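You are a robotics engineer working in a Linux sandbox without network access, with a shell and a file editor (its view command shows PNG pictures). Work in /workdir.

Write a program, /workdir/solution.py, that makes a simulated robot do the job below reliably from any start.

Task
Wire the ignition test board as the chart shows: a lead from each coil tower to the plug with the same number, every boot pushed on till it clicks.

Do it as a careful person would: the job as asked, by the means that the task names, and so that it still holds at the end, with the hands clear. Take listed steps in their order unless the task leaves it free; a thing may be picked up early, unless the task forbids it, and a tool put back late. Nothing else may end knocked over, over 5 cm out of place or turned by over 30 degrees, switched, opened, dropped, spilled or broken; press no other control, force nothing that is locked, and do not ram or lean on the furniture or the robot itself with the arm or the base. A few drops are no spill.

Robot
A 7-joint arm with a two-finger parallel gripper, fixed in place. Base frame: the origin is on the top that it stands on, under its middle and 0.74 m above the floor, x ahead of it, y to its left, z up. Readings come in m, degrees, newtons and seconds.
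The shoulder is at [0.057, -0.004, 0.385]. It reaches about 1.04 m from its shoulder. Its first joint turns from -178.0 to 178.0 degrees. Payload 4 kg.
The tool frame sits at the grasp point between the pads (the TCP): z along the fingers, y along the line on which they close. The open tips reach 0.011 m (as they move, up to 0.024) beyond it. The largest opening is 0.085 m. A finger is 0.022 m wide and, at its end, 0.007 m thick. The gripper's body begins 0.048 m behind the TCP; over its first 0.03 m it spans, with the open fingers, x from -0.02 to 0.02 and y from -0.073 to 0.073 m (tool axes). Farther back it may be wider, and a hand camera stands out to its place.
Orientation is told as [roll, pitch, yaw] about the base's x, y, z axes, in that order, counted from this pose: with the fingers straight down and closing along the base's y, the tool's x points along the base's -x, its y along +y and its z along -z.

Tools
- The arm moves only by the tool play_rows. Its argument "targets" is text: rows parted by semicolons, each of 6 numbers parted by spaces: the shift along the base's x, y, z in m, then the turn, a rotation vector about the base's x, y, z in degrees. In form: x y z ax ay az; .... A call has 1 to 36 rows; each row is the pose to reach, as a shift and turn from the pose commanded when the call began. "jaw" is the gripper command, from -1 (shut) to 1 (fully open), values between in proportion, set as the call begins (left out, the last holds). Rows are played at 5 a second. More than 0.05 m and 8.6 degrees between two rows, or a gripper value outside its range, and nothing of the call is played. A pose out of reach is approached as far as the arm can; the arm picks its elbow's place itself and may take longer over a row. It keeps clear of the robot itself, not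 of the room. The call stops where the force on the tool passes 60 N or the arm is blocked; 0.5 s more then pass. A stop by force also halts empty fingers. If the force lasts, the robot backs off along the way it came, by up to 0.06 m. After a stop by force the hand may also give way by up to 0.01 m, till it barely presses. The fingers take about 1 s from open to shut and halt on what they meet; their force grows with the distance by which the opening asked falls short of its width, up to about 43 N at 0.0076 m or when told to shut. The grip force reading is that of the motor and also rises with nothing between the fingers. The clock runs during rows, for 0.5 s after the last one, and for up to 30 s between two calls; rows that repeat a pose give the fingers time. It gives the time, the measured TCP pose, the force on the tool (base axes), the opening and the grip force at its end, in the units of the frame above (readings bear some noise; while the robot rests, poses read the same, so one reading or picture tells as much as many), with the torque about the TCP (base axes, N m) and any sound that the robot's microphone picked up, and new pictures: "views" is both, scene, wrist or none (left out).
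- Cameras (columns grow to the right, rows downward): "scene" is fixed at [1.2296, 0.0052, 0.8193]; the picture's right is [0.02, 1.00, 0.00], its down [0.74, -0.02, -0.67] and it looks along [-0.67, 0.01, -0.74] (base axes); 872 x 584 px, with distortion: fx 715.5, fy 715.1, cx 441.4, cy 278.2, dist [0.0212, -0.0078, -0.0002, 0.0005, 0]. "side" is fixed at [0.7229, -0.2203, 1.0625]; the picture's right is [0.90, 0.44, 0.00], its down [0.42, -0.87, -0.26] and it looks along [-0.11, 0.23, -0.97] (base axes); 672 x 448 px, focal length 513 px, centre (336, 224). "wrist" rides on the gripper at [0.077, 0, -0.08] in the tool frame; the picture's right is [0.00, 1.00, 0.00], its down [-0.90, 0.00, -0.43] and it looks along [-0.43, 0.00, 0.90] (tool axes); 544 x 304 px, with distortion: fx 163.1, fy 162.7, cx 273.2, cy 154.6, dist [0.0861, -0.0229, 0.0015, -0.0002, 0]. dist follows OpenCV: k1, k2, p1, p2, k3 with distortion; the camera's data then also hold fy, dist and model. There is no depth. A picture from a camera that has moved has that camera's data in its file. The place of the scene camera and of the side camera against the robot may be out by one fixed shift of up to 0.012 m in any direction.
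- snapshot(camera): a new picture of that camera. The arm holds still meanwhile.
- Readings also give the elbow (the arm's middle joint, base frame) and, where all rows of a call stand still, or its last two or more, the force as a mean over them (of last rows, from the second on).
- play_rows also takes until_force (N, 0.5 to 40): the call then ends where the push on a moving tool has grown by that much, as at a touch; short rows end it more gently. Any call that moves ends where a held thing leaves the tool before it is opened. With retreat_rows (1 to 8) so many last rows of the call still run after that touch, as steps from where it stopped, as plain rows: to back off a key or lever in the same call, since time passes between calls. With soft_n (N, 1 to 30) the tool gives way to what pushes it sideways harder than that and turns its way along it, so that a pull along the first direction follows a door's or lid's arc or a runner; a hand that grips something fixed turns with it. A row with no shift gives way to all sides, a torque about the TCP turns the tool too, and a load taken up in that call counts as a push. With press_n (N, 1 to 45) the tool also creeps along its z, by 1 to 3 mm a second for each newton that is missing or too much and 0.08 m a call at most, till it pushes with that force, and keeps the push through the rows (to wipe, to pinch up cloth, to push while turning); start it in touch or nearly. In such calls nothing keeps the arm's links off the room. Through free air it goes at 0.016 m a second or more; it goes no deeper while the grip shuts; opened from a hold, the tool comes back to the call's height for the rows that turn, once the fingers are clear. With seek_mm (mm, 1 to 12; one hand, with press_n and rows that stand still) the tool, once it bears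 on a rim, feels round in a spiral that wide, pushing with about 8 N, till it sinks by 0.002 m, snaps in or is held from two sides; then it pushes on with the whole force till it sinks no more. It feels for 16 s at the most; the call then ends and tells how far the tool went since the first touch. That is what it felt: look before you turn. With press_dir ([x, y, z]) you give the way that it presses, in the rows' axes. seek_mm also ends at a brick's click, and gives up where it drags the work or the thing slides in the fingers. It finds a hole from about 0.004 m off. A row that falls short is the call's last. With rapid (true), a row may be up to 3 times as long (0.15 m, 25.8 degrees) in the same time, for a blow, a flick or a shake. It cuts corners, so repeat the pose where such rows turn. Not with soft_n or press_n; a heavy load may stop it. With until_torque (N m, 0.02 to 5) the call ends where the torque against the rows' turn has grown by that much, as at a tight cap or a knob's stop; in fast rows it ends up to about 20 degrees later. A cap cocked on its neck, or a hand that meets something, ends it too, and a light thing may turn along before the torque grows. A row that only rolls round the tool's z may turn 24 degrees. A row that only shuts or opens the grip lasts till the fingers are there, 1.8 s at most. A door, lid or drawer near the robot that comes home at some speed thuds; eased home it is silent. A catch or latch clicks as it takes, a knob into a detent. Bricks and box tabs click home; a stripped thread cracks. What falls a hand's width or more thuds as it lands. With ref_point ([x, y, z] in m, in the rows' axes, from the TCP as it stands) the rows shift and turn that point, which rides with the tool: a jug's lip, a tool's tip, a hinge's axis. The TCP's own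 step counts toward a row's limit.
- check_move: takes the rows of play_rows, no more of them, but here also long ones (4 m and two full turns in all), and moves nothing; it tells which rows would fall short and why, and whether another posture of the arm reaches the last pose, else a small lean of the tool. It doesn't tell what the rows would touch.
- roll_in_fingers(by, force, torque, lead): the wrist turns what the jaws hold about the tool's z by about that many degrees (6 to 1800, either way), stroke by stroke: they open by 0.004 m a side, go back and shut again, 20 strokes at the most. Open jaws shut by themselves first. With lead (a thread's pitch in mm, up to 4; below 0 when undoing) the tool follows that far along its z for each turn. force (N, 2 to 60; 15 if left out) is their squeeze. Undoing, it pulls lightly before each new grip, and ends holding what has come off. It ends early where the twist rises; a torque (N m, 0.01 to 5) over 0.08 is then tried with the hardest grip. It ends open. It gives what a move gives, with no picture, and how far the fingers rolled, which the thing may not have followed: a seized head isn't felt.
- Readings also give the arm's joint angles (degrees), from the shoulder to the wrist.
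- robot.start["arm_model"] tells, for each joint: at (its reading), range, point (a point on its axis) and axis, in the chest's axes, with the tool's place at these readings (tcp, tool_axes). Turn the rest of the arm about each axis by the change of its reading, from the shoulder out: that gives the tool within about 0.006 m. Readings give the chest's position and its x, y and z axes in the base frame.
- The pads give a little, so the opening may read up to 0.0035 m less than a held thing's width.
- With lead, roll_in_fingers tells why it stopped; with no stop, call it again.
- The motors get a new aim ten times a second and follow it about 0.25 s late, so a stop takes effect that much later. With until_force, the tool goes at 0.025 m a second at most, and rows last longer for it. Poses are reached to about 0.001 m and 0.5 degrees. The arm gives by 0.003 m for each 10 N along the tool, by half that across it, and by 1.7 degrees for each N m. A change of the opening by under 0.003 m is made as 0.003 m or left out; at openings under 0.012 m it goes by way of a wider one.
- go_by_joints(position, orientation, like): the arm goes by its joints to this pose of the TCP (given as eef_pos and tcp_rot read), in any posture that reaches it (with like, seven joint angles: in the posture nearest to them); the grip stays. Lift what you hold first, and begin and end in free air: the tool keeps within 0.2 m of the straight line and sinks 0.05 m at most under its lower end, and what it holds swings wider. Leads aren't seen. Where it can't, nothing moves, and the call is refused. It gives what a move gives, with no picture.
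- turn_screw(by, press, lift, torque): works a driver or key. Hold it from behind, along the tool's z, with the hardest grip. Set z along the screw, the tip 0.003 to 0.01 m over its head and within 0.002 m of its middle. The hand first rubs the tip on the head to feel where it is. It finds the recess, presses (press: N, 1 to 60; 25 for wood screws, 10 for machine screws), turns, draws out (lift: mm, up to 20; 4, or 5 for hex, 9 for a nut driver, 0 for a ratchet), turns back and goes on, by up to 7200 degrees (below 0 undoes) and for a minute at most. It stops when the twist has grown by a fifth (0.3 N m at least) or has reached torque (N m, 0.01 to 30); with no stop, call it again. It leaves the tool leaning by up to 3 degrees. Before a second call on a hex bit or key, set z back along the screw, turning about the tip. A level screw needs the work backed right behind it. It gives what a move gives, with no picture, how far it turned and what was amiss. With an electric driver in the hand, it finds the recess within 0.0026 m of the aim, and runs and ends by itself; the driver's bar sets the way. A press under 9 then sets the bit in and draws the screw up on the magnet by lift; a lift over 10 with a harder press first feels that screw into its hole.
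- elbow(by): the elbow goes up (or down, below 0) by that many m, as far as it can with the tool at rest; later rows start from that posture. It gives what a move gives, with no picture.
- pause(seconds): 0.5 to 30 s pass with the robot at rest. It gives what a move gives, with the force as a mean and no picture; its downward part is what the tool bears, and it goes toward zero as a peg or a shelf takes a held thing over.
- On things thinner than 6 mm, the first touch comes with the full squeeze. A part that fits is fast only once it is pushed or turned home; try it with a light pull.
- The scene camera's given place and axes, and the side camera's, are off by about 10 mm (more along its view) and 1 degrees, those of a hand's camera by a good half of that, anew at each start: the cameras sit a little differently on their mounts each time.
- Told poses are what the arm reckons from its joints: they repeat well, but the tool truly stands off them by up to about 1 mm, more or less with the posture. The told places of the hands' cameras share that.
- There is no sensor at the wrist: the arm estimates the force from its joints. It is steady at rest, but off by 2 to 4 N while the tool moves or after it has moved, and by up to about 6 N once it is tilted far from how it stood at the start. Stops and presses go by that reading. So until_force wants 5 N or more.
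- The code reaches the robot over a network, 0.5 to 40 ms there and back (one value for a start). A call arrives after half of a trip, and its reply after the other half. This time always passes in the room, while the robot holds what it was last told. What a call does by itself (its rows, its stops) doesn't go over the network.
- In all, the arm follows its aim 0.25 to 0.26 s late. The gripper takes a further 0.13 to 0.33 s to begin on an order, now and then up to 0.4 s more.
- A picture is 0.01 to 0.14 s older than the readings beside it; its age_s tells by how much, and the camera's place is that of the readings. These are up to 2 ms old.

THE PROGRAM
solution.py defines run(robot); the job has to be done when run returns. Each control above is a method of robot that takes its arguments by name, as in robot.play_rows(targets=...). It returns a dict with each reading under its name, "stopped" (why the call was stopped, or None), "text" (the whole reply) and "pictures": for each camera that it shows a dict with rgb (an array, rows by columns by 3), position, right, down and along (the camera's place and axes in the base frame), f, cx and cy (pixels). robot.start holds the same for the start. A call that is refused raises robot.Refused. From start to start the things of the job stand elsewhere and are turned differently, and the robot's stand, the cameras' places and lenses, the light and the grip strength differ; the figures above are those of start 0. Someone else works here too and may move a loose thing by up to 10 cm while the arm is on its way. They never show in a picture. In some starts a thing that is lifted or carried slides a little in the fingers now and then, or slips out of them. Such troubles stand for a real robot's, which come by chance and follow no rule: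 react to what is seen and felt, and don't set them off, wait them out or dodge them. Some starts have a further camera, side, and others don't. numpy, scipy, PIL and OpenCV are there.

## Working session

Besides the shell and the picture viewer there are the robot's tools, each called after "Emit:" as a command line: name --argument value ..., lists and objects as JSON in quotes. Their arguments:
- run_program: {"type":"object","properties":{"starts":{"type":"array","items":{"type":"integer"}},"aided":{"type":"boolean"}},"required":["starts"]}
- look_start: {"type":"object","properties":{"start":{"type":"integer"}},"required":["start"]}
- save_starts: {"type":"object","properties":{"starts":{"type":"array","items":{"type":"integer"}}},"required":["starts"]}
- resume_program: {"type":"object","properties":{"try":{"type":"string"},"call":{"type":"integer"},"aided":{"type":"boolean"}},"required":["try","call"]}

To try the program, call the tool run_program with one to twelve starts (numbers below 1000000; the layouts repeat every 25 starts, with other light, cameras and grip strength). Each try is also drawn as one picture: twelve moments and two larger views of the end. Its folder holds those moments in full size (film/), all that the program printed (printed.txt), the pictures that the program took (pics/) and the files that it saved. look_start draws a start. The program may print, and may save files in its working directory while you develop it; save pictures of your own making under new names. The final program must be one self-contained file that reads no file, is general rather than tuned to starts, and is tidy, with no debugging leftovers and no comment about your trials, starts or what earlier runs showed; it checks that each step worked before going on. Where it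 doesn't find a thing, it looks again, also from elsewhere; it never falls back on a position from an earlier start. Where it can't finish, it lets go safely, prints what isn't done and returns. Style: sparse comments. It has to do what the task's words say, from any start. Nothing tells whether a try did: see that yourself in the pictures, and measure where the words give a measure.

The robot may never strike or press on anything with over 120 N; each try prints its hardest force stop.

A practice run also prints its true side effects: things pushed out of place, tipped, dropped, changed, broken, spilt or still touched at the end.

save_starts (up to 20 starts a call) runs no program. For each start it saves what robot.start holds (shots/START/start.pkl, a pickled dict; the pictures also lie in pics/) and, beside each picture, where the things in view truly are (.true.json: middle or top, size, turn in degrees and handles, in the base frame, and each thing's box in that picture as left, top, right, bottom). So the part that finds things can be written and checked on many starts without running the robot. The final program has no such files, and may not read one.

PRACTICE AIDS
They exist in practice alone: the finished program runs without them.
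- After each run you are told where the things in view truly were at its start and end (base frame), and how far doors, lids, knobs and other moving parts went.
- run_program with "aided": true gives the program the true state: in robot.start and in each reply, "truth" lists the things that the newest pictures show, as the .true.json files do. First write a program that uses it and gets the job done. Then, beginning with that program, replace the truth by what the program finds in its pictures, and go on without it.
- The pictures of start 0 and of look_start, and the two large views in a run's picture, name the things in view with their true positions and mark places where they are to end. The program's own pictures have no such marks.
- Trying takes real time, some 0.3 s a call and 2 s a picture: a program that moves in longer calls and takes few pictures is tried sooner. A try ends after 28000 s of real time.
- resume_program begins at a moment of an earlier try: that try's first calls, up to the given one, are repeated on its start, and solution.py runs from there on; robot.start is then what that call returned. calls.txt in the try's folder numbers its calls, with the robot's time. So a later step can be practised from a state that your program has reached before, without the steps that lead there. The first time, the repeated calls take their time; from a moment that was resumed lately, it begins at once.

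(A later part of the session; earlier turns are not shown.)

```bash
cd /workdir && cat src/2_arm.py && cat src/6_plan.py
```

```text
CAMERA_AT = np.array([0.077, 0.0, -0.08])
CAMERA_AXES = np.column_stack([[0, 1, 0], unit([-0.9028, 0, -0.43]), unit([-0.43, 0, 0.9028])])
PAD_HALF_WIDTH = 0.011
FULL_OPENING = 0.085


def tip_reach(opening):
    return np.sqrt(0.0575 ** 2 - (opening / 2 - 0.0057) ** 2) - 0.033


def hand_spheres(opening):
    """Spheres (x, y, z, radius) in the tool frame that cover the hand and wrist."""
    side, tip = opening / 2, tip_reach(opening)
    joint = tip - 0.0445
    crank = np.array([0.058 + 0.1 * side, -0.062 - 0.5 * side])
    knuckle = np.array([side + 0.025, joint - 0.007])
    finger = [(x, side + 0.0035, tip - back, 0.0042) for x in (-0.008, 0.008) for back in (0.003, 0.012, 0.022, 0.032)]
    finger += [(0, side + 0.0035, tip - 0.003, 0.0042), (0, side + 0.009, tip - 0.027, 0.008),
               (0, *(crank + knuckle) / 2, 0.012), (0, *crank, 0.013), (0, 0.04, -0.08, 0.016)]
    for x in (-1, 1):
        finger += [(0.01 * x, side + 0.011, joint, 0.01), (0.005 * x, *knuckle, 0.01),
                   (0.012 * x, 0.7 * side + 0.01, 0.7 * joint - 0.023, 0.009)]
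    finger = np.array(finger)
    body = [(0, y, -0.066, 0.02) for y in (-0.018, 0, 0.018)]
    body += [(0, 0, -0.103, 0.04), (0, 0, -0.135, 0.042), (-0.041, 0, -0.087, 0.025), (-0.041, 0, -0.11, 0.025),
             (0.08, 0, -0.088, 0.022), (0.055, 0, -0.108, 0.014), (0.058, 0.023, -0.155, 0.027),
             (0.058, -0.023, -0.155, 0.027)]
    body += [(0, 0, z, 0.048) for z in (-0.175, -0.22, -0.265, -0.309)]
    return np.vstack([finger, finger * [1, -1, 1, 1], body])


def spheres_at(spheres, position, R):
    return spheres[:, :3] @ transposed(R) + position[..., None, :]


def zyz(R):
    return np.stack([np.arctan2(R[..., 1, 2], R[..., 0, 2]), np.arccos(np.clip(R[..., 2, 2], -1, 1)),
                     np.arctan2(R[..., 2, 1], -R[..., 2, 0])], axis=-1)


def flipped(angles):
    """The other set of z-y-z angles for the same turn."""
    return (angles * [1, -1, 1] + [0, np.pi, 0]) % (2 * np.pi) - np.pi


class Kinematics:
    LINK_RADIUS = 0.05

    def __init__(self, start):
        model = start["arm_model"]
        axes, origin = np.array(start["chest axes"]).T, np.array(start["chest position"])
        self.at = np.radians(model["at"])
        self.low, self.high = np.radians(model["range"]).T
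        self.points = np.array(model["point"]) @ axes.T + origin
        self.axes = unit(np.array(model["axis"]) @ axes.T)
        self.tcp = axes @ model["tcp"] + origin
        self.tool = frame(axes @ model["tool_axes"][2], axes @ model["tool_axes"][0])
        self.cross = np.array([np.cross(np.eye(3), axis) for axis in self.axes])
        tcp, self.tool_at_zero, points, _ = self.forward(np.zeros(7))
        self.shoulder = np.r_[points[0, :2], points[1, 2]]
        self.upper, self.lower, self.hand = np.diff([points[1, 2], points[3, 2], points[5, 2], tcp[2]])

    def forward(self, q):
        """Tool position and axes, and each joint's point and axis."""
        angle = (q - self.at)[..., None, None]
        steps = np.eye(3) + np.sin(angle) * self.cross + (1 - np.cos(angle)) * (self.cross @ self.cross)
        R, shift = np.broadcast_to(np.eye(3), q.shape[:-1] + (3, 3)), 0
        points, axes = [], []
        for i in range(7):
            points.append(R @ self.points[i] + shift)
            axes.append(R @ self.axes[i])
            R = R @ steps[..., i, :, :]
            shift = points[-1] - R @ self.points[i]
        return R @ self.tcp + shift, R @ self.tool, np.stack(points, -2), np.stack(axes, -2)

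    def follow(self, q, position, R, rounds=3):
        """The postures nearest to q that reach the poses, and what is left of the error."""
        for step in range(rounds + 1):
            tcp, tool, points, axes = self.forward(q)
            error = np.concatenate([position - tcp, 0.3 * rotvec_of(R @ transposed(tool))], -1)
            if step == rounds:
                return q, norm(error)
            J = np.concatenate([np.cross(axes, tcp[..., None, :] - points), 0.3 * axes], -1)
            J_inverse = J @ np.linalg.inv(transposed(J) @ J + 1e-4 * np.eye(6))
            inward = 0.15 * (over(self.low + 0.35 - q) - over(q - self.high + 0.35))
            change = inward + apply(J_inverse, error - apply(transposed(J), inward))
            change /= np.maximum(1, np.abs(change).max(-1, keepdims=True) / 0.25)
            q = np.clip(q + change, self.low + 0.02, self.high - 0.02)

    def postures(self, position, R):
        """Postures for each pose over a range of elbow places, with their strain; infinite where out of reach."""
        swing = np.radians([0, -12, 12, -25, 25, -40, 40, -55, 55])
        reach = position - self.hand * R[..., 2] - self.shoulder
        length = norm(reach)
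        a, b = self.upper, self.lower
        bend = np.arccos(np.clip((length ** 2 - a * a - b * b) / (2 * a * b), -1, 1))
        lean = np.arccos(reach[..., 2] / length) - np.arctan2(b * np.sin(bend), a + b * np.cos(bend))
        sideways = np.array([0.0, 1.0, 0.0])
        upper = turn(np.arctan2(reach[..., 1], reach[..., 0])[..., None] * UP) @ turn(lean[..., None] * sideways)
        upper = turn(swing[:, None] * unit(reach)[..., None, :]) @ upper[..., None, :, :]
        lower = upper @ turn(bend[..., None] * sideways)[..., None, :, :]
        shoulder = zyz(upper)
        shoulder = np.where(np.abs(shoulder[..., 2:]) > 2.0, flipped(shoulder), shoulder)
        wrist = zyz(transposed(lower) @ (R @ self.tool_at_zero.T)[..., None, :, :])
        wrist = np.where((np.abs(wrist[..., :1]) > 1.7) & (wrist[..., 1:2] < 0.45), flipped(wrist), wrist)
        bends = np.broadcast_to(bend[..., None, None], shoulder.shape[:-1] + (1,))
        q = np.concatenate([shoulder * [1, 1, -1], bends, wrist * [-1, 1, -1]], -1)
        return q, self.strain(q) + 0.4 * swing ** 2

    def strain(self, q):
        """Grows toward the joint limits, the stretched arm and the straight wrist."""
        room = np.minimum(q - self.low, self.high - q)
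        room[..., 3::2] = np.minimum(q[..., 3::2] - [0.2, -0.65], room[..., 3::2])
        cost = (np.maximum(0.45 - room, 0) ** 2).sum(-1) * 6 + 0.1 * q[..., 2] ** 2 + 0.03 * q[..., 4] ** 2
        cost += 0.7 * ramp(q[..., 5], 0.5, 0.1)
        return np.where(room.min(-1) > 0.06, cost, np.inf)

    def link_points(self, q):
        points = self.forward(q)[2]
        share = np.array([0.0, 0.2, 0.4, 0.6, 0.8])[:, None]
        elbow = points[..., 3:4, :]
        return np.concatenate([elbow + share * (points[..., 5:6, :] - elbow),
                               elbow + share[1:3] * (points[..., 1:2, :] - elbow)], -2)


def straight(poses, step=0.03, angle=6.0):
    """Positions and axes in even steps through the given poses, without the first."""
    positions, axes = [], []
    for (p0, R0), (p1, R1) in zip(poses, poses[1:]):
        rotvec = rotvec_of(R1 @ R0.T)
        count = int(max(1, np.ceil(norm(p1 - p0) / step), np.ceil(np.degrees(norm(rotvec)) / angle)))
        share = np.arange(1, count + 1)[:, None] / count
        positions.append(p0 + share * (p1 - p0))
        axes.append(turn(share * rotvec) @ R0)
    return np.concatenate(positions), np.concatenate(axes)


class Arm:
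    """Moves the robot, keeps track of the commanded pose, and counts the clicks and what may have loosened a boot."""

    def __init__(self, robot):
        self.robot = robot
        self.kin = Kinematics(robot.start)
        self.clicks = self.jolts = 0
        self.note(robot.start)

    def note(self, reply):
        self.position = np.array(reply["eef_pos"])
        self.R = Rotation.from_euler("xyz", reply["tcp_rot"], degrees=True).as_matrix() @ TOOL_DOWN
        self.aim = self.position, self.R
        self.q = np.radians(reply["joint angles"])
        self.force = np.array(reply["contact_force"])
        self.opening = reply["grip_width"]
        self.stopped = bool(reply.get("stopped"))
        heard = " ".join(line for line in reply["text"].splitlines() if line.startswith("heard"))
        self.clicks += "snap" in heard or "click" in heard
        self.jolts += "pop" in heard

    def play(self, positions, axes, **options):
        """Plays the poses as rows; False where the arm was stopped or fell short."""
        for first in range(0, len(positions), 36):
            p, R = positions[first:first + 36], axes[first:first + 36]
            rows = np.hstack([p - self.aim[0], np.degrees(rotvec_of(R @ self.aim[1].T))])
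            targets = ";".join(" ".join(f"{v:.5f}" for v in row) for row in rows)
            try:
                reply = self.robot.play_rows(targets=targets, **options)
            except self.robot.Refused:
                return False
            self.note(reply)
            pressing = "press_n" in options
            self.jolts += not pressing and (self.stopped or norm(self.force) > 14)
            if self.stopped or "out of reach" in reply["text"]:
                return False
            if norm(self.force) > 10 and not pressing:
                self.aim = p[-1], R[-1]
        return True

    def move(self, position, R=None, step=0.03, angle=6.0, **options):
        return self.play(*straight([self.aim, (position, self.aim[1] if R is None else R)], step, angle), **options)

    def stand(self, rows, **options):
        self.play(np.tile(self.aim[0], (rows, 1)), np.tile(self.aim[1], (rows, 1, 1)), **options)

    def set_opening(self, opening):
        self.stand(6, jaw=float(np.clip(2 * opening / FULL_OPENING - 1, -1, 1)))

    def take_posture(self, goal):
        """Goes by the joints to a posture with about the present tool pose, in steps that keep the tool near it."""
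        position, R = self.kin.forward(goal)[:2]
        angles = Rotation.from_matrix(R @ TOOL_DOWN).as_euler("xyz", degrees=True)
        for q in np.linspace(self.q, goal, 2 + int(np.abs(goal - self.q).max() / 0.4))[1:]:
            like = np.degrees(self.kin.follow(q, position, R)[0])
            try:
                self.note(self.robot.go_by_joints(position=position.tolist(), orientation=angles.tolist(),
                                                  like=like.tolist()))
            except self.robot.Refused:
                return False
            if self.stopped:
                return False
        return True

    def astray(self, world, q, planned):
        """Whether the elbow has drifted far from its planned place, or toward something."""
        room, wanted = world.link_room(self.kin, np.array([q, planned]))
        return np.abs(q - planned).max() > 0.3 or room < min(wanted - 0.01, 0.05)

    def follow(self, world, way, step=0.03, angle=6.0, **options):
        """Follows a line of postures; True if to its end, and the part of it that was covered."""
        fine = np.concatenate([np.linspace(a, b, 8, endpoint=False) for a, b in zip(way, way[1:])] + [way[-1:]])
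        positions, axes = self.kin.forward(fine)[:2]
        effort = np.maximum(norm(np.diff(positions, axis=0)) / step,
                            np.degrees(norm(rotvec_of(axes[1:] @ transposed(axes[:-1])))) / angle)
        effort = np.r_[0, np.cumsum(effort)] / 0.85
        marks = np.searchsorted(effort, np.linspace(0, effort[-1], int(effort[-1]) + 2) - 1e-9)
        way, positions, axes = fine[marks], positions[marks], axes[marks]
        done, last, jolts = 0, len(way) - 1, self.jolts
        while done < last:
            part, q = [], self.q
            for i in np.array_split(np.arange(done + 1, last + 1), (last - done) // 15 + 1)[0]:
                part.append(i)
                q = self.kin.follow(q, positions[i], axes[i])[0]
                if self.astray(world, q, way[i]):
                    break
            moved = self.play(*straight([self.aim, *zip(positions[part], axes[part])], 0.048, 8.4), **options)
            miss = norm(positions[part] - self.position) + 0.2 * norm(rotvec_of(axes[part] @ self.R.T))
            done = part[-1] if moved else part[miss.argmin()]
            if self.jolts > jolts or miss.min() > 0.06:
                return False, way[:done + 1]
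            if (not moved or self.astray(world, self.q, way[done])) and not self.take_posture(way[done]):
                if self.stopped or not moved or world.link_room(self.kin, self.q) < 0.015:
                    return False, way[:done + 1]
        return True, way

    def run(self, world, way, step=0.03, angle=6.0, **options):
        """Follows a line of postures, and goes back to its beginning where it cannot get through."""
        through, covered = self.follow(world, way, step, angle, **options)
        if not through:
            self.follow(world, covered[::-1])
        return through

    def snapshot(self, camera):
        return self.robot.snapshot(camera=camera)["pictures"][camera]
SEAT_DEPTH = {"grey": 0.0175, "black": 0.033}
GRIP_PLACES = {"grey": (0.016, 0.021), "black": (0.024, 0.034, 0.044)}
GRIP_SLANTS = [(np.radians(slant), side) for side, slants in ((1, (15, 25, 35, 45, 52)), (-1, (5, 15, 25)))
               for slant in slants]
CABLE_SLANTS = [(side * np.radians(slant), side) for side in (1, -1) for slant in (-20, 0, 20, 35, 48, 60)]
APPROACH, RETREAT, HOVER, LIFT = 0.06, 0.14, 0.05, 0.07
# The black boot of a lead that hangs from its upright grey boot is this far aside and below.
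HANG_ASIDE, HANG_DROP = 0.1, 0.25
TETHER = 0.36

Grasp = namedtuple("Grasp", "position R opening approach lifted")
Choice = namedtuple("Choice", "cost grasp grip yaw hovering spot")
Plan = namedtuple("Plan", "cost grasp way choice spot", defaults=[None] * 4)
NO_PLAN = Plan(np.inf)


def cheapest(options, default=None):
    return min(options, key=lambda option: option[0], default=default)


def hand_axes(axis, outward, slant, side):
    """Tool axes for a hold across an axis from one side of it; side 1 has the camera toward the axis' head."""
    cos, sin = np.cos(slant)[..., None], np.sin(slant)[..., None]
    return frame(sin * axis - cos * outward, np.asarray(side)[..., None] * (cos * axis + sin * outward))


def steeper(position, R, degrees, pivot):
    """The tool pose turned about a point so that the fingers point more steeply down."""
    tilt = turn(np.radians(degrees) * unit(np.cross(UP, R[:, 2])))
    return pivot + tilt @ (position - pivot), tilt @ R


def curl_of(line):
    """1 where a line turns to the left, seen from above, and -1 where it turns to the right."""
    steps = np.diff(line, axis=0)
    return np.sign(np.cross(steps[:-1], steps[1:])[:, 2].sum() + 1e-12)


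class Grip:
    """Where a boot sits in the tool frame, and the side to which its cable bends."""

    def __init__(self, boot, curl, position, R):
        self.kind = boot.kind
        self.mouth, self.tail, self.axis = (boot.mouth - position) @ R, (boot.tail - position) @ R, boot.axis @ R
        self.lever = self.mouth[0] / self.axis[0]
        self.bend = curl * unit(np.cross(boot.axis, UP)) @ R

    def spheres(self):
        line = self.mouth - np.arange(0.008, BOOT_LENGTH[self.kind], 0.012)[:, None] * self.axis
< truncated lines 292-406 >
... 0.07])[:, None] * R[:, None, None, :, 2]
    costs = costs + 100 * over(world.poking(hand, np.array([0.03, 0.04, 0.06])))
    wrist = low - kin.hand * R[:, None, :, 2] - kin.shoulder
    folded = 0.32 - np.minimum(norm(wrist), norm(wrist + 0.12 * UP))
    costs = np.where(folded < 0.04, costs + 30 * over(folded), np.inf)
    behind = -level(R[..., 2]) @ toward.T
    return costs + 2 * (1 - agrees) + 8 * over(0.7 - agrees) + 8 * over(behind) + 12 * over(-0.85 - behind)


def fitting_choices(world, kin, boot, seat, anchor, noise):
    """The likeliest grasps and insertions for a boot; anchor is the tail of the lead's other boot if that is on."""
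    line = world.lines[boot]
    places = np.array(GRIP_PLACES[boot.kind])[:, None]
    grasps = find_grasps(world.without(line[:3], [boot]), kin, boot.mouth - places * boot.axis,
                         np.tile(boot.axis, (len(places), 1)), boot.radius, GRIP_SLANTS)
    rest = world.lifted(boot)
    spots, spot_costs = landings(rest, seat)
    choices, best, known = [], np.inf, {}
    for cost, grasp, *kind in sorted(grasps, key=lambda option: option[0]):
        if cost > best + 1:
            break
        grip = Grip(boot, curl_of(line), grasp.position, grasp.R)
        if tuple(kind) not in known:
            known[tuple(kind)] = insertions(rest, kin, grip, seat)
        costs, yaws, hovering = known[tuple(kind)]
        costs = (cost + noise() + costs + 0.2 * norm(grasp.lifted - hovering))[:, None]
        if anchor is None:
            costs = costs + landing_costs(rest, kin, grip, yaws, seat, spots, spot_costs)
        else:
            costs += 8 * (grip.winding(*grasp[:2], anchor) + grip.winding(*grip.upright(seat, yaws), anchor))[:, None]
        for i in np.argsort(costs.min(1))[:4] if costs.size else ():
            spot = spots[costs[i].argmin()] if anchor is None else None
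            choices.append(Choice(costs[i].min(), grasp, grip, yaws[i], hovering[i], spot))
            best = min(best, choices[-1].cost)
    return sorted((choice for choice in choices if np.isfinite(choice.cost)), key=lambda choice: choice.cost)


def hanging_hazard(world, length):
    """The cost of dragging a hanging lead over the bench or through what stands on it, or of holding it past the edge."""
    def hazard(places, axes):
        column = places[..., None, :] - np.linspace(0.3, 1, 5)[:, None] * length * UP
        cost = 3 * brushing(column, 0.045, world.arches, 0.02).sum(1)
        cost += 3 * over(0.04 - blocks_distance(world.board.to_local(column[..., -1, :]) - 0.03 * UP)).sum(1)
        cost += over(0.08 - world.room_distance(column)).sum((1, 2)) + over(axes[..., 2, 2] + 0.2).sum(1)
        cost += 2 * over(-0.16 - world.board.to_local(places)[..., 1]).sum(1)
        return cost + 50 * (norm(np.diff(places[..., :2], axis=1)) * over(length + 0.06 - places[:, 1:, 2])).sum(1)

    return hazard


def tether_hazard(world, anchor, length, grip=None):
    """The cost of pulling a cable taut, of dragging it through the arches and of winding it round the hand."""
    def hazard(places, axes):
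        ends = places + axes @ grip.tail if grip else places
        stretch = norm(ends - anchor)
        cost = 25 * over(stretch - np.maximum(length, stretch[:, :1])).sum(1)
        share = np.linspace(0.25, 0.85, 5)[:, None]
        line = anchor + share * (ends[..., None, :] - anchor) + 0.07 * np.sin(np.pi * share) * UP
        cost += 1.5 * (brushing(line, 0.0, world.arches, 0.02) * ramp(ends[..., 2], 0.4, 0.15)).sum(1)
        return cost + 0.6 * grip.winding(ends, axes, anchor).sum(1) if grip else cost

    return hazard


def first_carry(world, kin, choice, seat):
    """Lets the lead hang over its spot, sets its free boot down there and goes on to the tower."""
    grip, spheres = choice.grip, choice.grip.spheres()
    R = grip.upright(seat, choice.yaw)[1]
    low = grip.setting_down(R, choice.spot)
    q = kin.follow(choice.hovering, low, R, 12)[0]
    rising, cost = along(world, kin, q, low + np.linspace(0, 0.12, 4)[:, None] * UP, R, spheres, 0.01)
    if not np.isfinite(cost):
        return np.inf, None
    hanging = hanging_hazard(world, HANG_DROP)
    before, lifting = best_way(world, kin, choice.grasp.lifted, rising[-1], spheres, (0.3, 0.38, 0.46),
                               lambda places, axes: hanging(places, axes) + grip.flopping(axes).sum(1), (0, 0.6, 1))
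    after, onward = best_way(world, kin, rising[0], choice.hovering, spheres, (0, 0.2, 0.26, 0.31),
                             tether_hazard(world, choice.spot + 0.07 * UP, TETHER - 0.05))
    if lifting is None or onward is None:
        return np.inf, None
    return cost + 0.5 * (before + after), np.vstack([lifting, rising[-2:0:-1], onward])


def second_carry(world, kin, choice, anchor):
    cost, way = best_way(world, kin, choice.grasp.lifted, choice.hovering, choice.grip.spheres(),
                         (0.17, 0.22, 0.27, 0.32, 0.37), tether_hazard(world, anchor, TETHER, choice.grip))
    return 0.5 * cost, way


def plan_fitting(world, kin, boot, seat, anchor, noise):
    """The best whole plan for taking a boot to its seat, out of a few unlike choices."""
    rest, best, tried = world.lifted(boot), NO_PLAN, []
    for choice in fitting_choices(world, kin, boot, seat, anchor, noise):
        if choice.cost > best.cost - 1.5 or len(tried) >= (8 if best is NO_PLAN else 5):
            break
        postures = np.r_[choice.grasp.lifted, choice.hovering]
        if all(norm(postures - other) > 0.55 for other in tried):
            tried.append(postures)
            cost, way = first_carry(rest, kin, choice, seat) if anchor is None else second_carry(rest, kin, choice, anchor)
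            best = cheapest([best, Plan(choice.cost + cost, choice.grasp, way, choice, choice.spot)])
    return best


def best_curl(world, kin, seat):
    """The cost of seating the grey boot of a lead that lies well, and the way that such a lead has to curl."""
    spots, spot_costs = landings(world, seat)
    boot = Boot("grey", GRIP_PLACES["grey"][1] * world.near, world.near)
    options = [(np.inf, 1)]
    for slant, side in GRIP_SLANTS:
        R = hand_axes(boot.axis, UP, slant, side)
        grips = {curl: Grip(boot, curl, -0.016 * R[:, 2], R) for curl in (1, -1)}
        costs, yaws, _ = insertions(world, kin, grips[1], seat)
        options += [((costs[:, None] + landing_costs(world, kin, grip, yaws, seat, spots, spot_costs)).min(initial=np.inf),
                     curl) for curl, grip in grips.items()]
    return cheapest(options)


def cable_grasps(world, kin, boot, wanted, leeway, noise):
    """A few unlike grasps of a cable near a wanted distance from its boot: cost, grasp, distance and way along it."""
    line = world.lines[boot]
    lengths = np.r_[0, np.cumsum(norm(np.diff(line, axis=0)))]
    seen = world.cable.query(line)[0] < 0.004
    places = np.array([i for i in range(3, len(line) - 3, 1 + int(leeway / 0.08))
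                       if seen[i - 1:i + 2].all() and abs(lengths[i] - wanted) < leeway])
    if len(places) == 0:
        return []
    centres = np.array([world.cloud[norm(world.cloud - line[i]) < 0.0075].mean(0) for i in places])
    costs = 1.5 * np.abs(lengths[places] - wanted) / leeway + 400 * over(-centres[:, 2])
    costs += 6 * over(-0.2 - world.board.to_local(centres)[:, 1])
    centres[:, 2] = np.maximum(centres[:, 2], CABLE_RADIUS + 0.0005)
    axes = unit(line[places + 2] - line[places - 2])
    options = [(cost + costs[i] + 3 * abs(grasp.R[2, 1]) + noise(), grasp, lengths[places[i]], axes[i])
               for cost, grasp, i, _ in find_grasps(world.without(line), kin, centres, axes, CABLE_RADIUS, CABLE_SLANTS)]
    kept = []
    for option in sorted(options, key=lambda option: option[0]):
        if len(kept) < 4 and all(norm(option[1].lifted - other[1].lifted) > 0.5 for other in kept):
            kept.append(option)
    return kept


def plan_laying(world, kin, grasp, stations, R, costs, heights, hazard):
    """Out of some rows of positions that lay a held cable down, the best one with the way to its beginning."""
    spheres = hand_spheres(0.025)
    (q,), strain = reaching(world, kin, stations[-1], R, [0 * UP])
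    costs = costs + strain + 0.2 * norm(q - grasp.lifted)
    best = np.argsort(costs)[:min(60, np.isfinite(costs).sum())]
    rising, cost = along(world, kin, q[best], stations[::-1, best], R[best], spheres, 0.004)
    cost += costs[best] - strain[best]
    plans = [NO_PLAN]
    for i in np.argsort(cost)[:min(3, np.isfinite(cost).sum())]:
        extra, way = best_way(world, kin, grasp.lifted, rising[i, -1], spheres, heights, hazard)
        if way is not None:
            spot = stations[:, best[i]].mean(0) * [1, 1, 0]
            plans.append(Plan(cost[i] + 0.5 * extra, grasp, np.vstack([way, rising[i, -2::-1]]), spot=spot))
    return cheapest(plans)


def lying_places(world, kin, grey_leg, black_leg):
    """Places on the robot's side for a folded lead: its bend, the way from its boots to there, and the costs."""
    x, y, angle = grid(np.arange(0.18, 0.51, 0.03), np.arange(-0.19, 0.1, 0.03), np.radians(np.arange(0, 360, 15))).T
    bends, ways = world.board.origin + x[:, None] * world.near + y[:, None] * world.back, heading(angle)
    lengths = np.linspace(0, max(grey_leg, black_leg), 8)[:, None]
    sides = np.array([-1, 1])[:, None, None] * (0.035 + 0.12 * lengths) * np.cross(UP, ways)[:, None, None]
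    body = bends[:, None, None] + sides - lengths * ways[:, None, None]
    local = world.board.to_local(body)
    grey = bends - (grey_leg - 0.02) * ways
    cost = world.ground_cost(grey[:, None] + sides[:, :, -1]).mean(1) + 5 * over(-0.13 - local[..., 1]).sum((1, 2))
    cost += 8 * over(0.03 - world.boot_distance(body + 0.01 * UP)).sum((1, 2))
    cost += 6 * brushing(body, 0.015, world.cable, 0).sum(1) + 4 * over(0.04 - blocks_distance(local)).sum((1, 2))
    fits = (blocks_distance(local) > 0.01) & (world.room_distance(body + 0.07 * UP) > 0.03) & (local[..., 1] > -0.21)
    cost[~(fits & (np.abs(local[..., 0]) < 0.55)).all((1, 2))] = np.inf
    best = np.argsort(cost)[:min(200, np.isfinite(cost).sum())]
    bends, ways, grey, cost = bends[best], ways[best], grey[best], cost[best]
    for slant in np.radians([35, 48]):
        R = hand_axes(-ways, UP, slant, 1)
        position = grey + 0.011 * UP - 0.017 * R[..., 2]
        strain = reaching(world, kin, position, R, [0 * UP, LIFT * UP])[1]
        strain += crowding(world, hand_spheres(0.04), position, R, [0.01 * UP, LIFT * UP, -APPROACH * R[..., 2]], 0)
        cost += 0.6 * np.minimum(strain, 4)
    return bends, ways, cost


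def plan_fetch(world, kin, boot, curl, noise):
    """Takes a lead by its middle and lays it on the robot's side, curling the given way from its grey boot."""
    rest, best = world.lifted(boot), NO_PLAN
    for cost, grasp, held, axis in cable_grasps(world, kin, boot, CABLE_LENGTH / 2, 0.06, noise):
        if cost > best.cost - 3:
            break
        if boot.kind == "black":
            held, axis = CABLE_LENGTH - held, -axis
        legs = held + BOOT_LENGTH["grey"] - 0.025, CABLE_LENGTH - held + BOOT_LENGTH["black"] - 0.025
        bends, ways, costs = lying_places(rest, kin, *legs)
        # A lead that is held off its middle hangs askew.
        askew = axis @ level(world.lines[boot][[0, -1]].mean(0) - grasp.position)
        ways = ways @ turn(0.22 * curl * np.tanh(5 * askew) * UP).T
        R = frame(UP, curl * np.cross(UP, ways)) @ frame(UP, axis).T @ grasp.R
        righting = np.cross(UP, R[..., 2])
        R = np.vstack([turn(share * righting) @ R for share in (0, 0.4, 0.8)])
        costs = np.concatenate([costs + 1.5 * share ** 2 * dot(righting, righting) for share in (0, 0.4, 0.8)])
        bends, ways, hang = np.tile(bends, (3, 1)), np.tile(ways, (3, 1)), max(legs)
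        curve = np.array([[1.07, 1.22], [1.03, 1.0], [0.8, 0.85], [0.52, 0.62], [0.24, 0.36], [0, 0.13]]) * hang
        stations = bends - curve[:, :1, None] * ways + curve[:, 1:, None] * UP
        plan = plan_laying(rest, kin, grasp, stations, R, cost + costs, hang + np.array([0.07, 0.16, 0.26, 0.35]),
                           hanging_hazard(rest, hang))
        best = cheapest([best, plan])
    return best


def plan_drag(world, kin, boot, noise):
    """Draws a lead that can't be taken by its middle over the bench, to where it lies in easy reach."""
    rest, best = world.lifted(boot), NO_PLAN
    line = world.lines[boot]
    outline = np.vstack([boot.mouth, line[::3]]) * [1, 1, 0]
    shifts = grid(np.arange(-0.24, 0.25, 0.04), np.arange(-0.24, 0.25, 0.04), [0])
    for cost, grasp, _, _ in cable_grasps(world, kin, boot, 0.15, 0.3, noise):
        shift, angle = grid(range(len(shifts)), np.radians([-30, 0, 30])).T
        low, turns = grasp.position + shifts[shift.astype(int)], turn(angle[:, None] * UP)
        body = low[:, None] + (outline - grasp.position) @ transposed(turns)
        costs = cost + np.minimum(rest.ground_cost(body), 8).mean(1) + angle ** 2 + 3 * norm(low - grasp.position)
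        costs += 40 * over(0.06 - norm(low - grasp.position))
        fits = (blocks_distance(rest.board.to_local(body)) > 0.015) & (rest.room_distance(body + 0.03 * UP) > 0.02)
        costs[~fits.all(1) | ((low - rest.board.origin) @ rest.near * ((boot.middle - rest.board.origin) @ rest.near) < 0)] = np.inf
        stations = low + np.array([LIFT, 0.01])[:, None, None] * UP
        best = cheapest([best, plan_laying(rest, kin, grasp, stations, turns @ grasp.R, costs, (0,), None)])
    return best


def plan_shift(world, kin, fixed, noise):
    """Takes a half fitted lead by its cable and lays its free boot on an open spot, pointing away from the other."""
    rest, best = world.lifted(fixed), NO_PLAN
    spots, spot_costs = landings(rest, fixed.mouth)
    for cost, grasp, held, axis in cable_grasps(world, kin, fixed, CABLE_LENGTH - 0.08, 0.12, noise):
        if cost > best.cost - 3:
            break
        hang = CABLE_LENGTH - held + BOOT_LENGTH[OTHER[fixed.kind]]
        spot, dip, roll = grid(range(len(spots)), np.radians([15, 35, 55]), np.radians([-35, 0, 35])).T
        spot = spot.astype(int)
        outward = level(spots[spot] - fixed.mouth)
        onward = np.cos(dip)[:, None] * outward - np.sin(dip)[:, None] * UP
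        R = turn(roll[:, None] * onward) @ frame(onward, UP) @ frame(axis, -grasp.R[:, 2]).T
        R = R @ grasp.R
        low = spots[spot] - 0.85 * hang * unit(onward - 0.4 * UP)
        stations = low + np.array([0.1, 0.05, 0])[:, None, None] * UP
        costs = cost + spot_costs[spot] + roll ** 2 + 40 * over(norm(stations[0] - fixed.tail) - 0.8 * held)
        hanging, tether = hanging_hazard(rest, hang), tether_hazard(rest, fixed.tail, 0.8 * held)
        plan = plan_laying(rest, kin, grasp, stations, R, costs, hang + np.array([0.04, 0.1, 0.16]),
                           lambda *way: hanging(*way) + tether(*way))
        best = cheapest([best, plan])
    return best
```

```bash
cd /workdir && cat src/5_world.py && cat dev/hooks.py
```

```text
def box_distance(points, box, bottom=-1.0):
    x0, x1, y0, y1, top = box
    low, high = np.array([x0, y0, bottom]), np.array([x1, y1, top])
    out = np.maximum(low - points, points - high)
    return norm(over(out)) + np.minimum(out.max(-1), 0)


def post_distance(points, centre, radius, top):
    aside = np.hypot(points[..., 0] - centre[0], points[..., 1] - centre[1]) - radius
    above = points[..., 2] - top
    return np.hypot(over(aside), over(above)) + np.minimum(np.maximum(aside, above), 0)


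def segment_distance(points, a, b):
    share = np.clip(dot(points - a, b - a) / dot(b - a, b - a), 0, 1)
    return norm(points - a - share[..., None] * (b - a))


def blocks_distance(local):
    return np.min([box_distance(local, box) for box in (RAIL, COIL, COIL_EARS, BLOCK)], axis=0)


class World:
    """What is known of the bench: the board, the chart, the boots and the cables."""

    def __init__(self, board, shoulder):
        self.board, self.shoulder = board, shoulder
        self.chart = None
        self.loose, self.seated = [], {}
        self.lines, self.partner = {}, {}
        self.set_cloud(np.zeros((0, 3)))

    @property
    def near(self):
        """The way along the board toward the robot's side."""
        return self.board.R[:, 0] * np.sign(self.board.to_local(self.shoulder)[0])

    @property
    def back(self):
        return self.board.R[:, 1]

    def set_cloud(self, points):
        self.cloud, self.cable, self.arches = points, cKDTree(points), cKDTree(points[points[:, 2] > 0.06])

    def update(self, sights):
        """Replaces what was known of the part of the bench that these pictures show."""
        evidence, count = cable_evidence(sights, self.cloud)
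        fresh = cable_cloud(sights, self)
        stays = (count < 2.2) | (evidence > 0.45)
        if len(fresh):
            stays &= cKDTree(fresh).query(self.cloud)[0] > 0.006
        self.set_cloud(np.vstack([self.cloud[stays], fresh]))
        seated = list(self.seated.values())
        found = distinct(filter(self.may_rest, find_boots(sights, fresh, self.loose)), seated)
        unseen = [b for b in self.loose if b.shown(sights) < 2.2 or b.evidence(sights) > 0.5]
        self.loose = found + distinct(unseen, seated + found)
        self.pair_up()
        if any(b not in self.partner for b in seated):
            self.pair_up(distinct(filter(self.may_rest, dark_shapes(sights, self)), seated + self.loose))
        self.drop_ghosts()

    def may_rest(self, boot):
        """False for what would be inside the bench or the board, and for what is printed on the chart."""
        points = self.board.to_local([boot.mouth + 0.008 * abs(boot.axis[2]) ** 3 * UP, boot.middle, boot.tail])
        lowest = points[:, 2].min()
        return (min(lowest, blocks_distance(points).min()) > 0.002
                and self.room_distance(boot.middle) > (0.012 if lowest > 0.018 else 0))

    def pair_up(self, doubtful=()):
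        """Gives each boot its cable's line and its partner; a doubtful boot counts if a fitted lead runs to it."""
        mates = {b: self.seated.get((OTHER[kind], number)) for (kind, number), b in self.seated.items()}
        self.lines, self.partner = {}, {}
        self.link(self.cable, {b: [mate] for b, mate in mates.items() if mate})
        taken = cKDTree(np.vstack([np.zeros((0, 3)), *(self.lines[b] for b in self.partner)]))
        unwired = self.loose + [b for b, mate in mates.items() if not mate]
        self.link(cKDTree(self.cloud[taken.query(self.cloud)[0] > 0.007]),
                  {b: [other for other in (*unwired, *(doubtful if b in mates else ())) if other.kind != b.kind]
                   for b in unwired})
        self.loose += [b for b in doubtful if b in self.partner]

    def link(self, cable, candidates):
        links = []
        for boot, others in candidates.items():
            self.lines[boot], joined = trace(cable, boot, others)
            links += [(cost, boot, other, line) for other, (cost, line) in joined.items() if cost < 90]
        for _, boot, other, line in sorted(links, key=lambda link: link[0]):
            if boot not in self.partner and other not in self.partner:
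                self.partner[boot], self.partner[other] = other, boot
                self.lines[boot], self.lines[other] = line, line[::-1]

    def drop_ghosts(self):
        """Forgets boots and points in the air that belong to no lead."""
        self.loose = [b for b in self.loose if b.middle[2] < 0.07 or b in self.partner]
        self.lines = {b: self.lines[b] for b in self.loose + list(self.seated.values())}
        traced = cKDTree(np.vstack([np.zeros((0, 3)), *self.lines.values()]))
        real = (self.cloud[:, 2] < 0.07) | (traced.query(self.cloud)[0] < 0.02)
        for boot in self.seated.values():
            real |= norm(self.cloud - boot.tail - 0.06 * UP) < (0.17 if boot in self.partner else 0.28)
        self.set_cloud(self.cloud[real])

    def without(self, line, boots=()):
        """The same bench with a stretch of cable and some boots left out."""
        rest = copy.copy(self)
        rest.set_cloud(self.cloud[cKDTree(line).query(self.cloud)[0] > np.where(self.cloud[:, 2] > 0.03, 0.011, 0.0065)])
        rest.loose = [b for b in self.loose if b not in boots]
        return rest

    def lifted(self, boot):
        return self.without(self.lines[boot], [boot, self.partner.get(boot)])

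    def covered(self, boot):
        """From 0 to 1, how surely another lead lies across this one."""
        own, most = self.lines[boot], 0
        for other, line in self.lines.items():
            offset = np.vstack([line, other.middle, other.mouth])[:, None] - own
            rises = offset[(norm(offset[..., :2]) < 0.01) & (np.abs(offset[..., 2]) < 0.03), 2]
            if other not in (boot, self.partner.get(boot)) and len(rises):
                most = max(most, ramp(rises.mean(), 0, 0.004))
        return most

    def is_far(self, boot):
        return (boot.middle - self.board.origin) @ self.near < 0

    def expect_arch(self, a, b):
        """Adds the cable that should now stand between two points."""
        angle = np.linspace(0, np.pi, 40)[:, None]
        height = 0.85 * np.sqrt(max(CABLE_LENGTH ** 2 - dot(b - a, b - a), 0)) / 2
        arch = a + (b - a) * (1 - np.cos(angle)) / 2 + height * np.sin(angle) * UP
        self.set_cloud(np.vstack([self.cloud, arch]))
        self.pair_up()

    def board_distance(self, points):
        local = self.board.to_local(points)
        distance = box_distance(local, PLATE[:4] + (0.08,))
        near = distance < 0.05
        p = local[near]
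        parts = [box_distance(p, PLATE), blocks_distance(p)]
        nearest = np.column_stack([np.abs(np.abs(p[:, 0]) - 0.07), p[:, 1:]])
        parts += [post_distance(nearest, (0.035, PLUGS[0, 1]), *size) for size in ((0.0095, 0.046), (0.0053, 0.079))]
        parts += [post_distance(np.abs(p), TOWERS[1], *size) for size in ((0.0115, 0.057), (0.007, 0.078))]
        distance[near] = np.min(parts, axis=0)
        return distance

    def room_distance(self, points):
        """Distance from the chart, the uprights behind it and the robot's own stand."""
        if self.chart is None:
            chart = box_distance(self.board.to_local(points), (-0.36, 0.36, 0.1, 0.5, 0.28))
        else:
            p = self.chart.to_local(points)
            face = p[..., 2] * np.sin(CHART_LEAN) - p[..., 1] * np.cos(CHART_LEAN)
            box = box_distance(p, (-CHART_HALF_WIDTH, CHART_HALF_WIDTH, 0, CHART_DEPTH, CHART_HEIGHT))
            chart = np.maximum(face, box) - 0.006
        wall = 0.34 - self.board.to_local(points)[..., 1]
        return np.min([chart, wall, box_distance(points, (-0.1, 0.125, -0.125, 0.21, 0.105), 0.06),
                       post_distance(points, (0, 0), 0.1, 0.07), post_distance(points, (0.06, 0), 0.055, 0.45),
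                       post_distance(points, (-0.055, 0.17), 0.04, 2.0)], axis=0)

    def boot_distance(self, points):
        distance = np.ones(points.shape[:-1])
        low = points[..., 2] < 0.25
        p, nearest = points[low], distance[low]
        for boot in self.loose + list(self.seated.values()):
            near = np.abs(p - boot.middle).max(-1) < 0.13
            nearest[near] = np.minimum(nearest[near], boot.distance(p[near]))
        distance[low] = nearest
        return distance

    def gaps(self, points, radii):
        """Gap between each sphere and the hard things."""
        return np.min([points[..., 2], self.board_distance(points), self.room_distance(points) - 0.004,
                       self.boot_distance(points)], axis=0) - radii

    def poking(self, points, radii):
        """How deep each set of spheres gets into the standing cables; below zero where it stays clear."""
        return (radii + CABLE_RADIUS - self.arches.query(points, distance_upper_bound=0.08)[0]).max(-1)

    def link_room(self, kin, q):
        return self.gaps(kin.link_points(q), kin.LINK_RADIUS).min(-1)

    def ground_cost(self, points):
        """How bad each point of the bench is as a place for a boot that is to be picked up again."""
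        local = self.board.to_local(points)
        reach = norm((points - self.shoulder)[..., :2])
        room = np.min([blocks_distance(local * [1, 1, 0]), self.room_distance(points + 0.07 * UP) - 0.02,
                       self.boot_distance(points + 0.01 * UP) + 0.01], axis=0)
        cost = 20 * over(0.25 - reach) + 30 * over(reach - 0.58) + 70 * over(0.055 - room)
        cost += 15 * over(-0.15 - local[..., 1]) + 25 * over(0.025 - self.cable.query(points)[0])
        on_bench = (local[..., 1] > -0.185) & (np.abs(local[..., 0]) < 0.52)
        return np.where(on_bench & (room > 0.02) & (reach < 0.68), cost, np.inf)


def brushing(points, radii, cable, margin):
    """How badly each set of spheres gets into the cables."""
    depth = margin + radii + CABLE_RADIUS - cable.query(points, distance_upper_bound=np.max(radii) + 0.01 + margin)[0]
    depth = np.clip(depth, 0, margin + 0.025)
    return (depth + 25 * over(depth - margin) ** 2).sum(-1)


def cutting(world, points, radii):
    """How far a way goes into the standing cables, beyond what its two ends make necessary."""
    depth = world.poking(points, radii)
    gone = np.r_[0, np.cumsum(norm(np.diff(points, axis=0)).max(-1))]
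    allowed = np.maximum(depth[0] - 0.4 * gone, depth[-1] - 0.4 * (gone[-1] - gone))
    return over(depth - np.maximum(allowed, -0.012)).max()


def arm_spheres(kin, q, spheres):
    points = np.concatenate([spheres_at(spheres, *kin.forward(q)[:2]), kin.link_points(q)], -2)
    return points, np.r_[spheres[:, 3], np.full(points.shape[-2] - len(spheres), kin.LINK_RADIUS)]


def along(world, kin, q, stations, R, spheres, least):
    """From each posture, the postures through a row of tool positions, and their cost; infinite where blocked."""
    postures, cost = [], 0
    for position in stations:
        q, error = kin.follow(q, position, R, 6)
        points, radii = arm_spheres(kin, q, spheres)
        free = (error < 0.002) & (world.gaps(points, radii).min(-1) > least)
        cost = cost + np.where(free, kin.strain(q) / len(stations), np.inf)
        cost = cost + 6 * brushing(points, radii, world.cable, 0.008) + 100 * over(world.poking(points, radii) + 0.006)
        postures.append(q)
    return np.stack(postures, -2), cost


def levelled(R, share):
    """The tool axes, turned by a share of the way to where the fingers close along a level line."""
    closing = R[..., 1]
    return turn(share * np.arcsin(np.minimum(np.abs(closing[..., 2:]), 1)) * unit(np.cross(closing, level(closing)))) @ R


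def best_way(world, kin, start, goal, spheres, heights, hazard=None, levelling=(0,)):
    """The cost and the postures of the best of a family of ways between two postures."""
    share = np.linspace(0, 1, 25)
    lifts = ramp(np.minimum(share, 1 - share), 0, 0.22)[:, None]
    ways = []
    for progress in (share[:, None], ramp(share, 0.14, 0.86)[:, None]):
        line = start + progress * (goal - start)
        curved, axes = kin.forward(line)[:2]
        asides = [0, -0.1 * axes[..., 2], *(0.1 * heading(world.board.yaw + np.arange(8) * np.pi / 4))]
        bases = curved, curved[0] + progress * (curved[-1] - curved[0])
        turns = [levelled(axes, amount * lifts) for amount in levelling]
        ways += [(line, base + lifts * (aside + over(height - (base + aside)[:, 2:]) * UP), R)
                 for base, aside, height, R in itertools.product(bases, asides, heights, turns)]
    seeds, places, axes = map(np.array, zip(*ways))
    q, error = kin.follow(seeds, places, axes, 8 if any(levelling) else 5)
    jumps = np.abs(np.diff(q, axis=1)).max((1, 2))
    good = (error.max(1) < 0.004) & (jumps < 0.25 + np.abs(goal - start).max() / 10)
    q, places, axes = q[good], places[good], axes[good]
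    costs = norm(np.diff(places, axis=1)).sum(1) + 2 * np.minimum(kin.strain(q), 3).mean(1)
    if hazard:
        costs += hazard(places, axes)
    best = np.inf, None
    ends = np.linspace(0, 1, 2 * len(share) - 1)
    for i in np.argsort(costs):
        if costs[i] > best[0] - 0.15:
            break
        way = np.vstack([np.stack([q[i, :-1], (q[i, :-1] + q[i, 1:]) / 2], 1).reshape(-1, 7), goal])
        points, radii = arm_spheres(kin, way, spheres)
        cost = costs[i] + 5 * brushing(points, radii, world.cable, 0.015).sum() + 600 * cutting(world, points, radii)
        if cost < best[0]:
            gap = world.gaps(points, radii).min(-1)
            allowed = np.minimum(gap[0] + 0.08 * ends, gap[-1] + 0.08 * ends[::-1]) - 0.003
            cost += 3 * over(np.minimum(allowed, 0.04) - gap).sum()
            if cost < best[0] and np.all(gap >= np.minimum(allowed, 0.015)):
                best = cost, way
    return best


def free_way(world, arm, goal):
    return best_way(world, arm.kin, arm.q, goal, hand_spheres(arm.opening), (0, 0.17, 0.25, 0.33, 0.4, 0.48))


def nearby_way(world, arm, random):
    """A short way to some easier posture, for an arm that is cramped or caught."""
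    goals = arm.q + random.normal(size=(400, 7)) * random.uniform(0.04, 0.25, (400, 1))
    ways = np.linspace(arm.q, goals, 7, axis=1)
    points, radii = arm_spheres(arm.kin, ways, hand_spheres(arm.opening))
    gap = world.gaps(points, radii).min(-1)
    length = norm(arm.kin.forward(goals)[0] - arm.position)
    cost = arm.kin.strain(goals) + 60 * over(0.04 - gap[:, -1]) + 15 * np.abs(length - 0.08) + random.random(400)
    cost += 10 * over(world.poking(points, radii) + 0.01).sum(1)
    cost[np.any(gap < np.minimum(gap[:, :1] - 0.002, 0.015), axis=1)] = np.inf
    return ways[cost.argmin()] if np.isfinite(cost.min()) else None


def viewpoints(world, arm, random, patch, earlier, rolled, keep_out):
    """Postures from which the hand camera sees a patch (centre, radius, distance, facing) unlike the earlier ones."""
    centre, radius, distance, facing = patch
    count, kin = 3000, arm.kin
    plane = frame(facing, world.board.R[:, 0])
    targets = centre + radius * np.vstack([np.zeros(3), heading(np.arange(6) * np.pi / 3)]) @ plane.T
    slant = np.radians(65) * np.sqrt(random.random((count, 1)))
    away = (np.sin(slant) * heading(random.uniform(0, 2 * np.pi, count)) + np.cos(slant) * UP) @ plane.T
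    stretch = random.uniform(0.85, 1.6, count)
    eyes = centre + away * distance * stretch[:, None]
    camera = frame(-away + random.normal(0, 0.3, (count, 3)), heading(random.uniform(0, 2 * np.pi, count)))
    camera[::2] = turn(random.normal(0, 0.25, (count // 2, 3))) @ arm.R @ CAMERA_AXES
    local = (targets - eyes[:, None]) @ camera
    x, y = np.moveaxis(local[..., :2] / np.maximum(local[..., 2:], 1e-3), -1, 0)
    shown = (np.abs(x) < 1.3) & (y > -0.8) & (y < np.where(np.abs(x) < 0.25, 0.5, 0.18))
    rays = targets + np.linspace(0.15, 0.9, 8)[:, None, None, None] * (eyes[:, None] - targets)
    shown &= np.all(world.room_distance(rays) > np.minimum(world.room_distance(targets), 0.005), axis=0)
    axes = camera @ CAMERA_AXES.T
    positions = eyes - axes @ CAMERA_AT
    cost = 5 * (1 - shown.mean(1)) + 3 * stretch + 0.8 * slant[:, 0] ** 2
    cost += np.maximum(0.8 * norm(rotvec_of(axes @ arm.R.T)), 2.5 * norm(positions - arm.position))
    for view in earlier:
        cost += 6 * np.exp(-(norm(away - unit(view.position - centre)) / 0.38) ** 2)
        cost += rolled * np.exp(-(norm(camera[..., 0] - view.R[:, 0]) / 0.6) ** 2)
    keep = shown[:, 0] & (shown.mean(1) > 0.5)
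    q, strain = kin.postures(positions[keep], axes[keep])
    cost = np.where(strain < 1.2, cost[keep, None] + strain + 0.3 * norm(q - arm.q), np.inf)
    q, cost = q[np.arange(len(q)), cost.argmin(1)], cost.min(1, initial=np.inf)
    order = np.argsort(cost)[:np.isfinite(cost).sum()]
    for first in range(0, len(order), 100):
        batch = q[order[first:first + 100]]
        points, radii = arm_spheres(kin, batch, hand_spheres(FULL_OPENING))
        free = (world.gaps(points, radii).min(-1) > 0.04) & (brushing(points, radii, world.cable, 0.03) == 0)
        if keep_out:
            free &= (box_distance(world.board.to_local(points), keep_out) - radii).min(-1) > 0
        yield from batch[free]
import pickle, time, sys, traceback
np.set_printoptions(precision=2,suppress=True,linewidth=200)
LOG=open('log.txt','w'); CAP=2200
def say(*a): print(*a,file=LOG,flush=True)
class Proxy:
    def __init__(s,r): s.r=r; s.start=r.start; s.Refused=r.Refused; s.n=0; s.last=None; s.clock=0; s.log=open('replies.txt','w'); s.joints=0
    def __getattr__(s,name):
        f=getattr(s.r,name)
        def g(**k):
            s.n+=1; s.joints+=name=='go_by_joints'
            try: out=f(**k)
            except s.Refused as e: say('REFUSED',s.n,name,str(e)[:150]); raise
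            s.last=out; s.clock=out.get('clock',s.clock)
            for p in out.get('pictures',{}).values(): p['truth']=out.get('truth')
            kk={a:(b if a!='targets' else len(b.split(';'))) for a,b in k.items()} if name!='go_by_joints' else ''
            s.log.write(f"#{s.n} {name} {kk}\n{out['text']}\n"); s.log.flush()
            heard=[l[7:] for l in out['text'].splitlines() if l.startswith('heard')]
            heard+=[l for l in out['text'].splitlines() if 'leant' in l]
            short=[l[l.find('(row')+5:][:45] for l in out['text'].splitlines() if 'out of reach' in l]
            F=np.array(out.get('contact_force',[0,0,0]))
            if 'seek_mm' in k and heard==['snap']: return out
            if out.get('stopped') or heard or short or norm(F)>12:
                say(f'   ! #{s.n}',name[:4],'seek' if 'seek_mm' in k else f"uf{k['until_force']:.0f}" if 'until_force' in k else '',str(out.get('stopped') or '').replace('stopped in ','').replace('the force on the tool','F')[:48],*heard,*short,cm(np.array(out['eef_pos'])),F.round().astype(int),out.get('grip_width'))
            return out
        return g
T0=time.time(); LOOKS=[0]
def boot_rec(b): return (b.kind,b.mouth,b.axis,b.quality)
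def world_rec(w):
    return dict(board=w.board.pose,shoulder=w.shoulder,chart=w.chart and w.chart.pose,loose=[boot_rec(b) for b in w.loose],seated={k:boot_rec(b) for k,b in w.seated.items()},cloud=w.cloud.copy())
def cm(p): return '['+' '.join(str(int(x)) for x in np.round((JOB.world.board.to_local(p) if JOB.world else p)*100))+']'
def ang(v): return int(np.degrees(np.arctan2(*(v@JOB.world.board.R)[1::-1])))
def stamp(): return f'#{PROXY.n} t{PROXY.clock:.0f}'
_update=World.update
def update(w,sights,*a):
    before=world_rec(w); r=_update(w,sights,*a); LOOKS[0]+=1
    pickle.dump(dict(before=before,after=world_rec(w),pics=[s.picture for s in sights],error=JOB.error,q=JOB.arm.q,call=PROXY.n,seats=JOB.seats),open(f'look{LOOKS[0]:02d}.pkl','wb'))
    say(f' L{LOOKS[0]} {stamp()} n{len(sights)}:',' '.join(f"{b.kind[0]}{cm(b.middle)}{b.quality*10:.0f}{'S' if w.partner.get(b) in w.seated.values() else 'P' if b in w.partner else ''}" for b in w.loose))
    return r
World.update=update
_init=Job.__init__
def init(s,robot):
    global JOB,PROXY; JOB=s; s.world=None; PROXY=Proxy(robot); pickle.dump(robot.start,open('start.pkl','wb')); _init(s,PROXY)
Job.__init__=init
def wrap(owner,name,before=None,after=None):
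    f=getattr(owner,name) if owner else globals()[name]
    def g(*a,**k):
        if before: before(*a)
        r=f(*a,**k)
        if after: after(r,*a)
        return r
    if owner: setattr(owner,name,g)
    else: globals()[name]=g
def spy(tag,grip=None,**extra):
    arm=JOB.arm; r=PROXY.play_rows(targets='0 0 0 0 0 0',views='both'); T=[x for x in r.get('truth') or [] if 'boot' in x['name']]
    rec=dict(tag=tag,p=arm.position,R=arm.R,w=arm.opening,pics=r['pictures'],truth=r.get('truth'),error=JOB.error,board=JOB.world.board.pose,call=PROXY.n,**extra)
    if grip and T:
        rec['grip']=(grip.kind,grip.mouth,grip.axis,grip.bend)
        mid=arm.position+arm.R@(grip.mouth-BOOT_LENGTH[grip.kind]/2*grip.axis); t=min(T,key=lambda x:norm(x['centre']-mid))
        a=arm.R@grip.axis; y=arm.R[:,1]; n=np.cross(y,a); n*=np.sign(n@arm.R[:,2]); d=(t['centre']-mid)*1e3
        say(f"   spy #{PROXY.n} in hand {d@a:.0f} {d@y:.0f} {d@n:.0f} tilt {t['tilt']}")
    pickle.dump(rec,open(f'spy{PROXY.n:04d}.pkl','wb'))
def cap(s):
    if PROXY.clock>CAP: raise Unfinished('time cap')
def planned(name):
    def after(p,w,kin,b,*a):
        line=f'  {name} {b.kind[0]}{cm(b.middle)} {p.cost:.1f}'
        if p.grasp:
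            P,R=kin.forward(p.way)[:2]; line+=f' at {cm(p.grasp.position)}'
            if p.choice:
                c=p.choice; line+=f' ({c.cost:.1f}) h{ang(-R[-1][:,2])} dip{np.degrees(np.arcsin(-R[-1][2,2])):.0f}'
                line+=f' s{ang(c.grip.hanging(R[-1]))} spot{cm(c.spot)} fl{c.grip.flopping(R).sum()/2:.1f}' if c.spot is not None else f' mid{cm(P[24])}'
            else: line+=f' mid{cm(P[24])} to{cm(P[-1])} way{ang(P[-1]-P[-4])}'
        say(line)
    wrap(None,name,None,after)
for n in ('plan_fitting','plan_fetch','plan_drag','plan_shift'): planned(n)
wrap(Job,'next_step',cap)
wrap(Job,'start_lead',lambda s,n:say(f'START {n} {stamp()} sb{s.setbacks} mv{s.moves}'))
wrap(Job,'finish_lead',lambda s,f,k:say(f'FINISH {k[0]} {k[1]} {stamp()} sb{s.setbacks} mv{s.moves}'))
wrap(Job,'take',None,lambda r,s,*a:r or say(f'  take FAILED {stamp()} w{s.arm.opening}'))
wrap(Job,'put_back',lambda s,*a:(say(f'  put_back {stamp()} w{s.arm.opening} at {cm(s.arm.position)}'),spy('put_back')))
wrap(Job,'push_on',lambda s,g,*a:spy('hover',g),lambda r,s,g,*a:r or (say(f'  push FAILED {stamp()}'),spy('failed',g)))
wrap(Job,'carry',None,lambda r,s,p,kind,b:r and kind=='cable' and spy('laid'))
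wrap(Arm,'run',None,lambda r,s,w,way,*a:r or say(f'  run FAILED {stamp()} {cm(s.kin.forward(way[0])[0])}->{cm(s.kin.forward(way[-1])[0])} w{s.opening}'))
wrap(Job,'get_free',lambda s,*a:(say(f'  GET FREE {stamp()} {s.way_out is not None} {cm(s.arm.position)}'),spy('snag')),lambda r,s,*a:say(f'  freed {stamp()} {cm(s.arm.position)}'))
wrap(Boot,'looks_off',None,lambda r,b,s:r and say(f'  looks off {b.kind}{cm(b.middle)} {b.evidence(s):.2f} {stamp()}'))
wrap(None,'free_way',None,lambda r,w,arm,g:r[0]>4 and np.isfinite(r[0]) and say(f'  way cost {r[0]:.1f} {cm(arm.position)}->{cm(arm.kin.forward(g)[0])} {stamp()}'))
wrap(None,'read_numbers',None,lambda r,*a:say('numbers',r[0],f'{r[1]:.2f}'))
wrap(None,'find_chart',None,lambda r,*a:say('chart',cm(r[0].origin),f'{r[1]:.2f}'))
_main=run
def run(robot):
    try: _main(robot)
    except Exception: say(traceback.format_exc()); print(traceback.format_exc()[-300:])
    say('END',stamp(),f'real {time.time()-T0:.0f} cpu {time.process_time():.0f} joints {PROXY.joints}',' '.join(f'{k[0]}{n}' for k,n in sorted(JOB.world.seated)))
```

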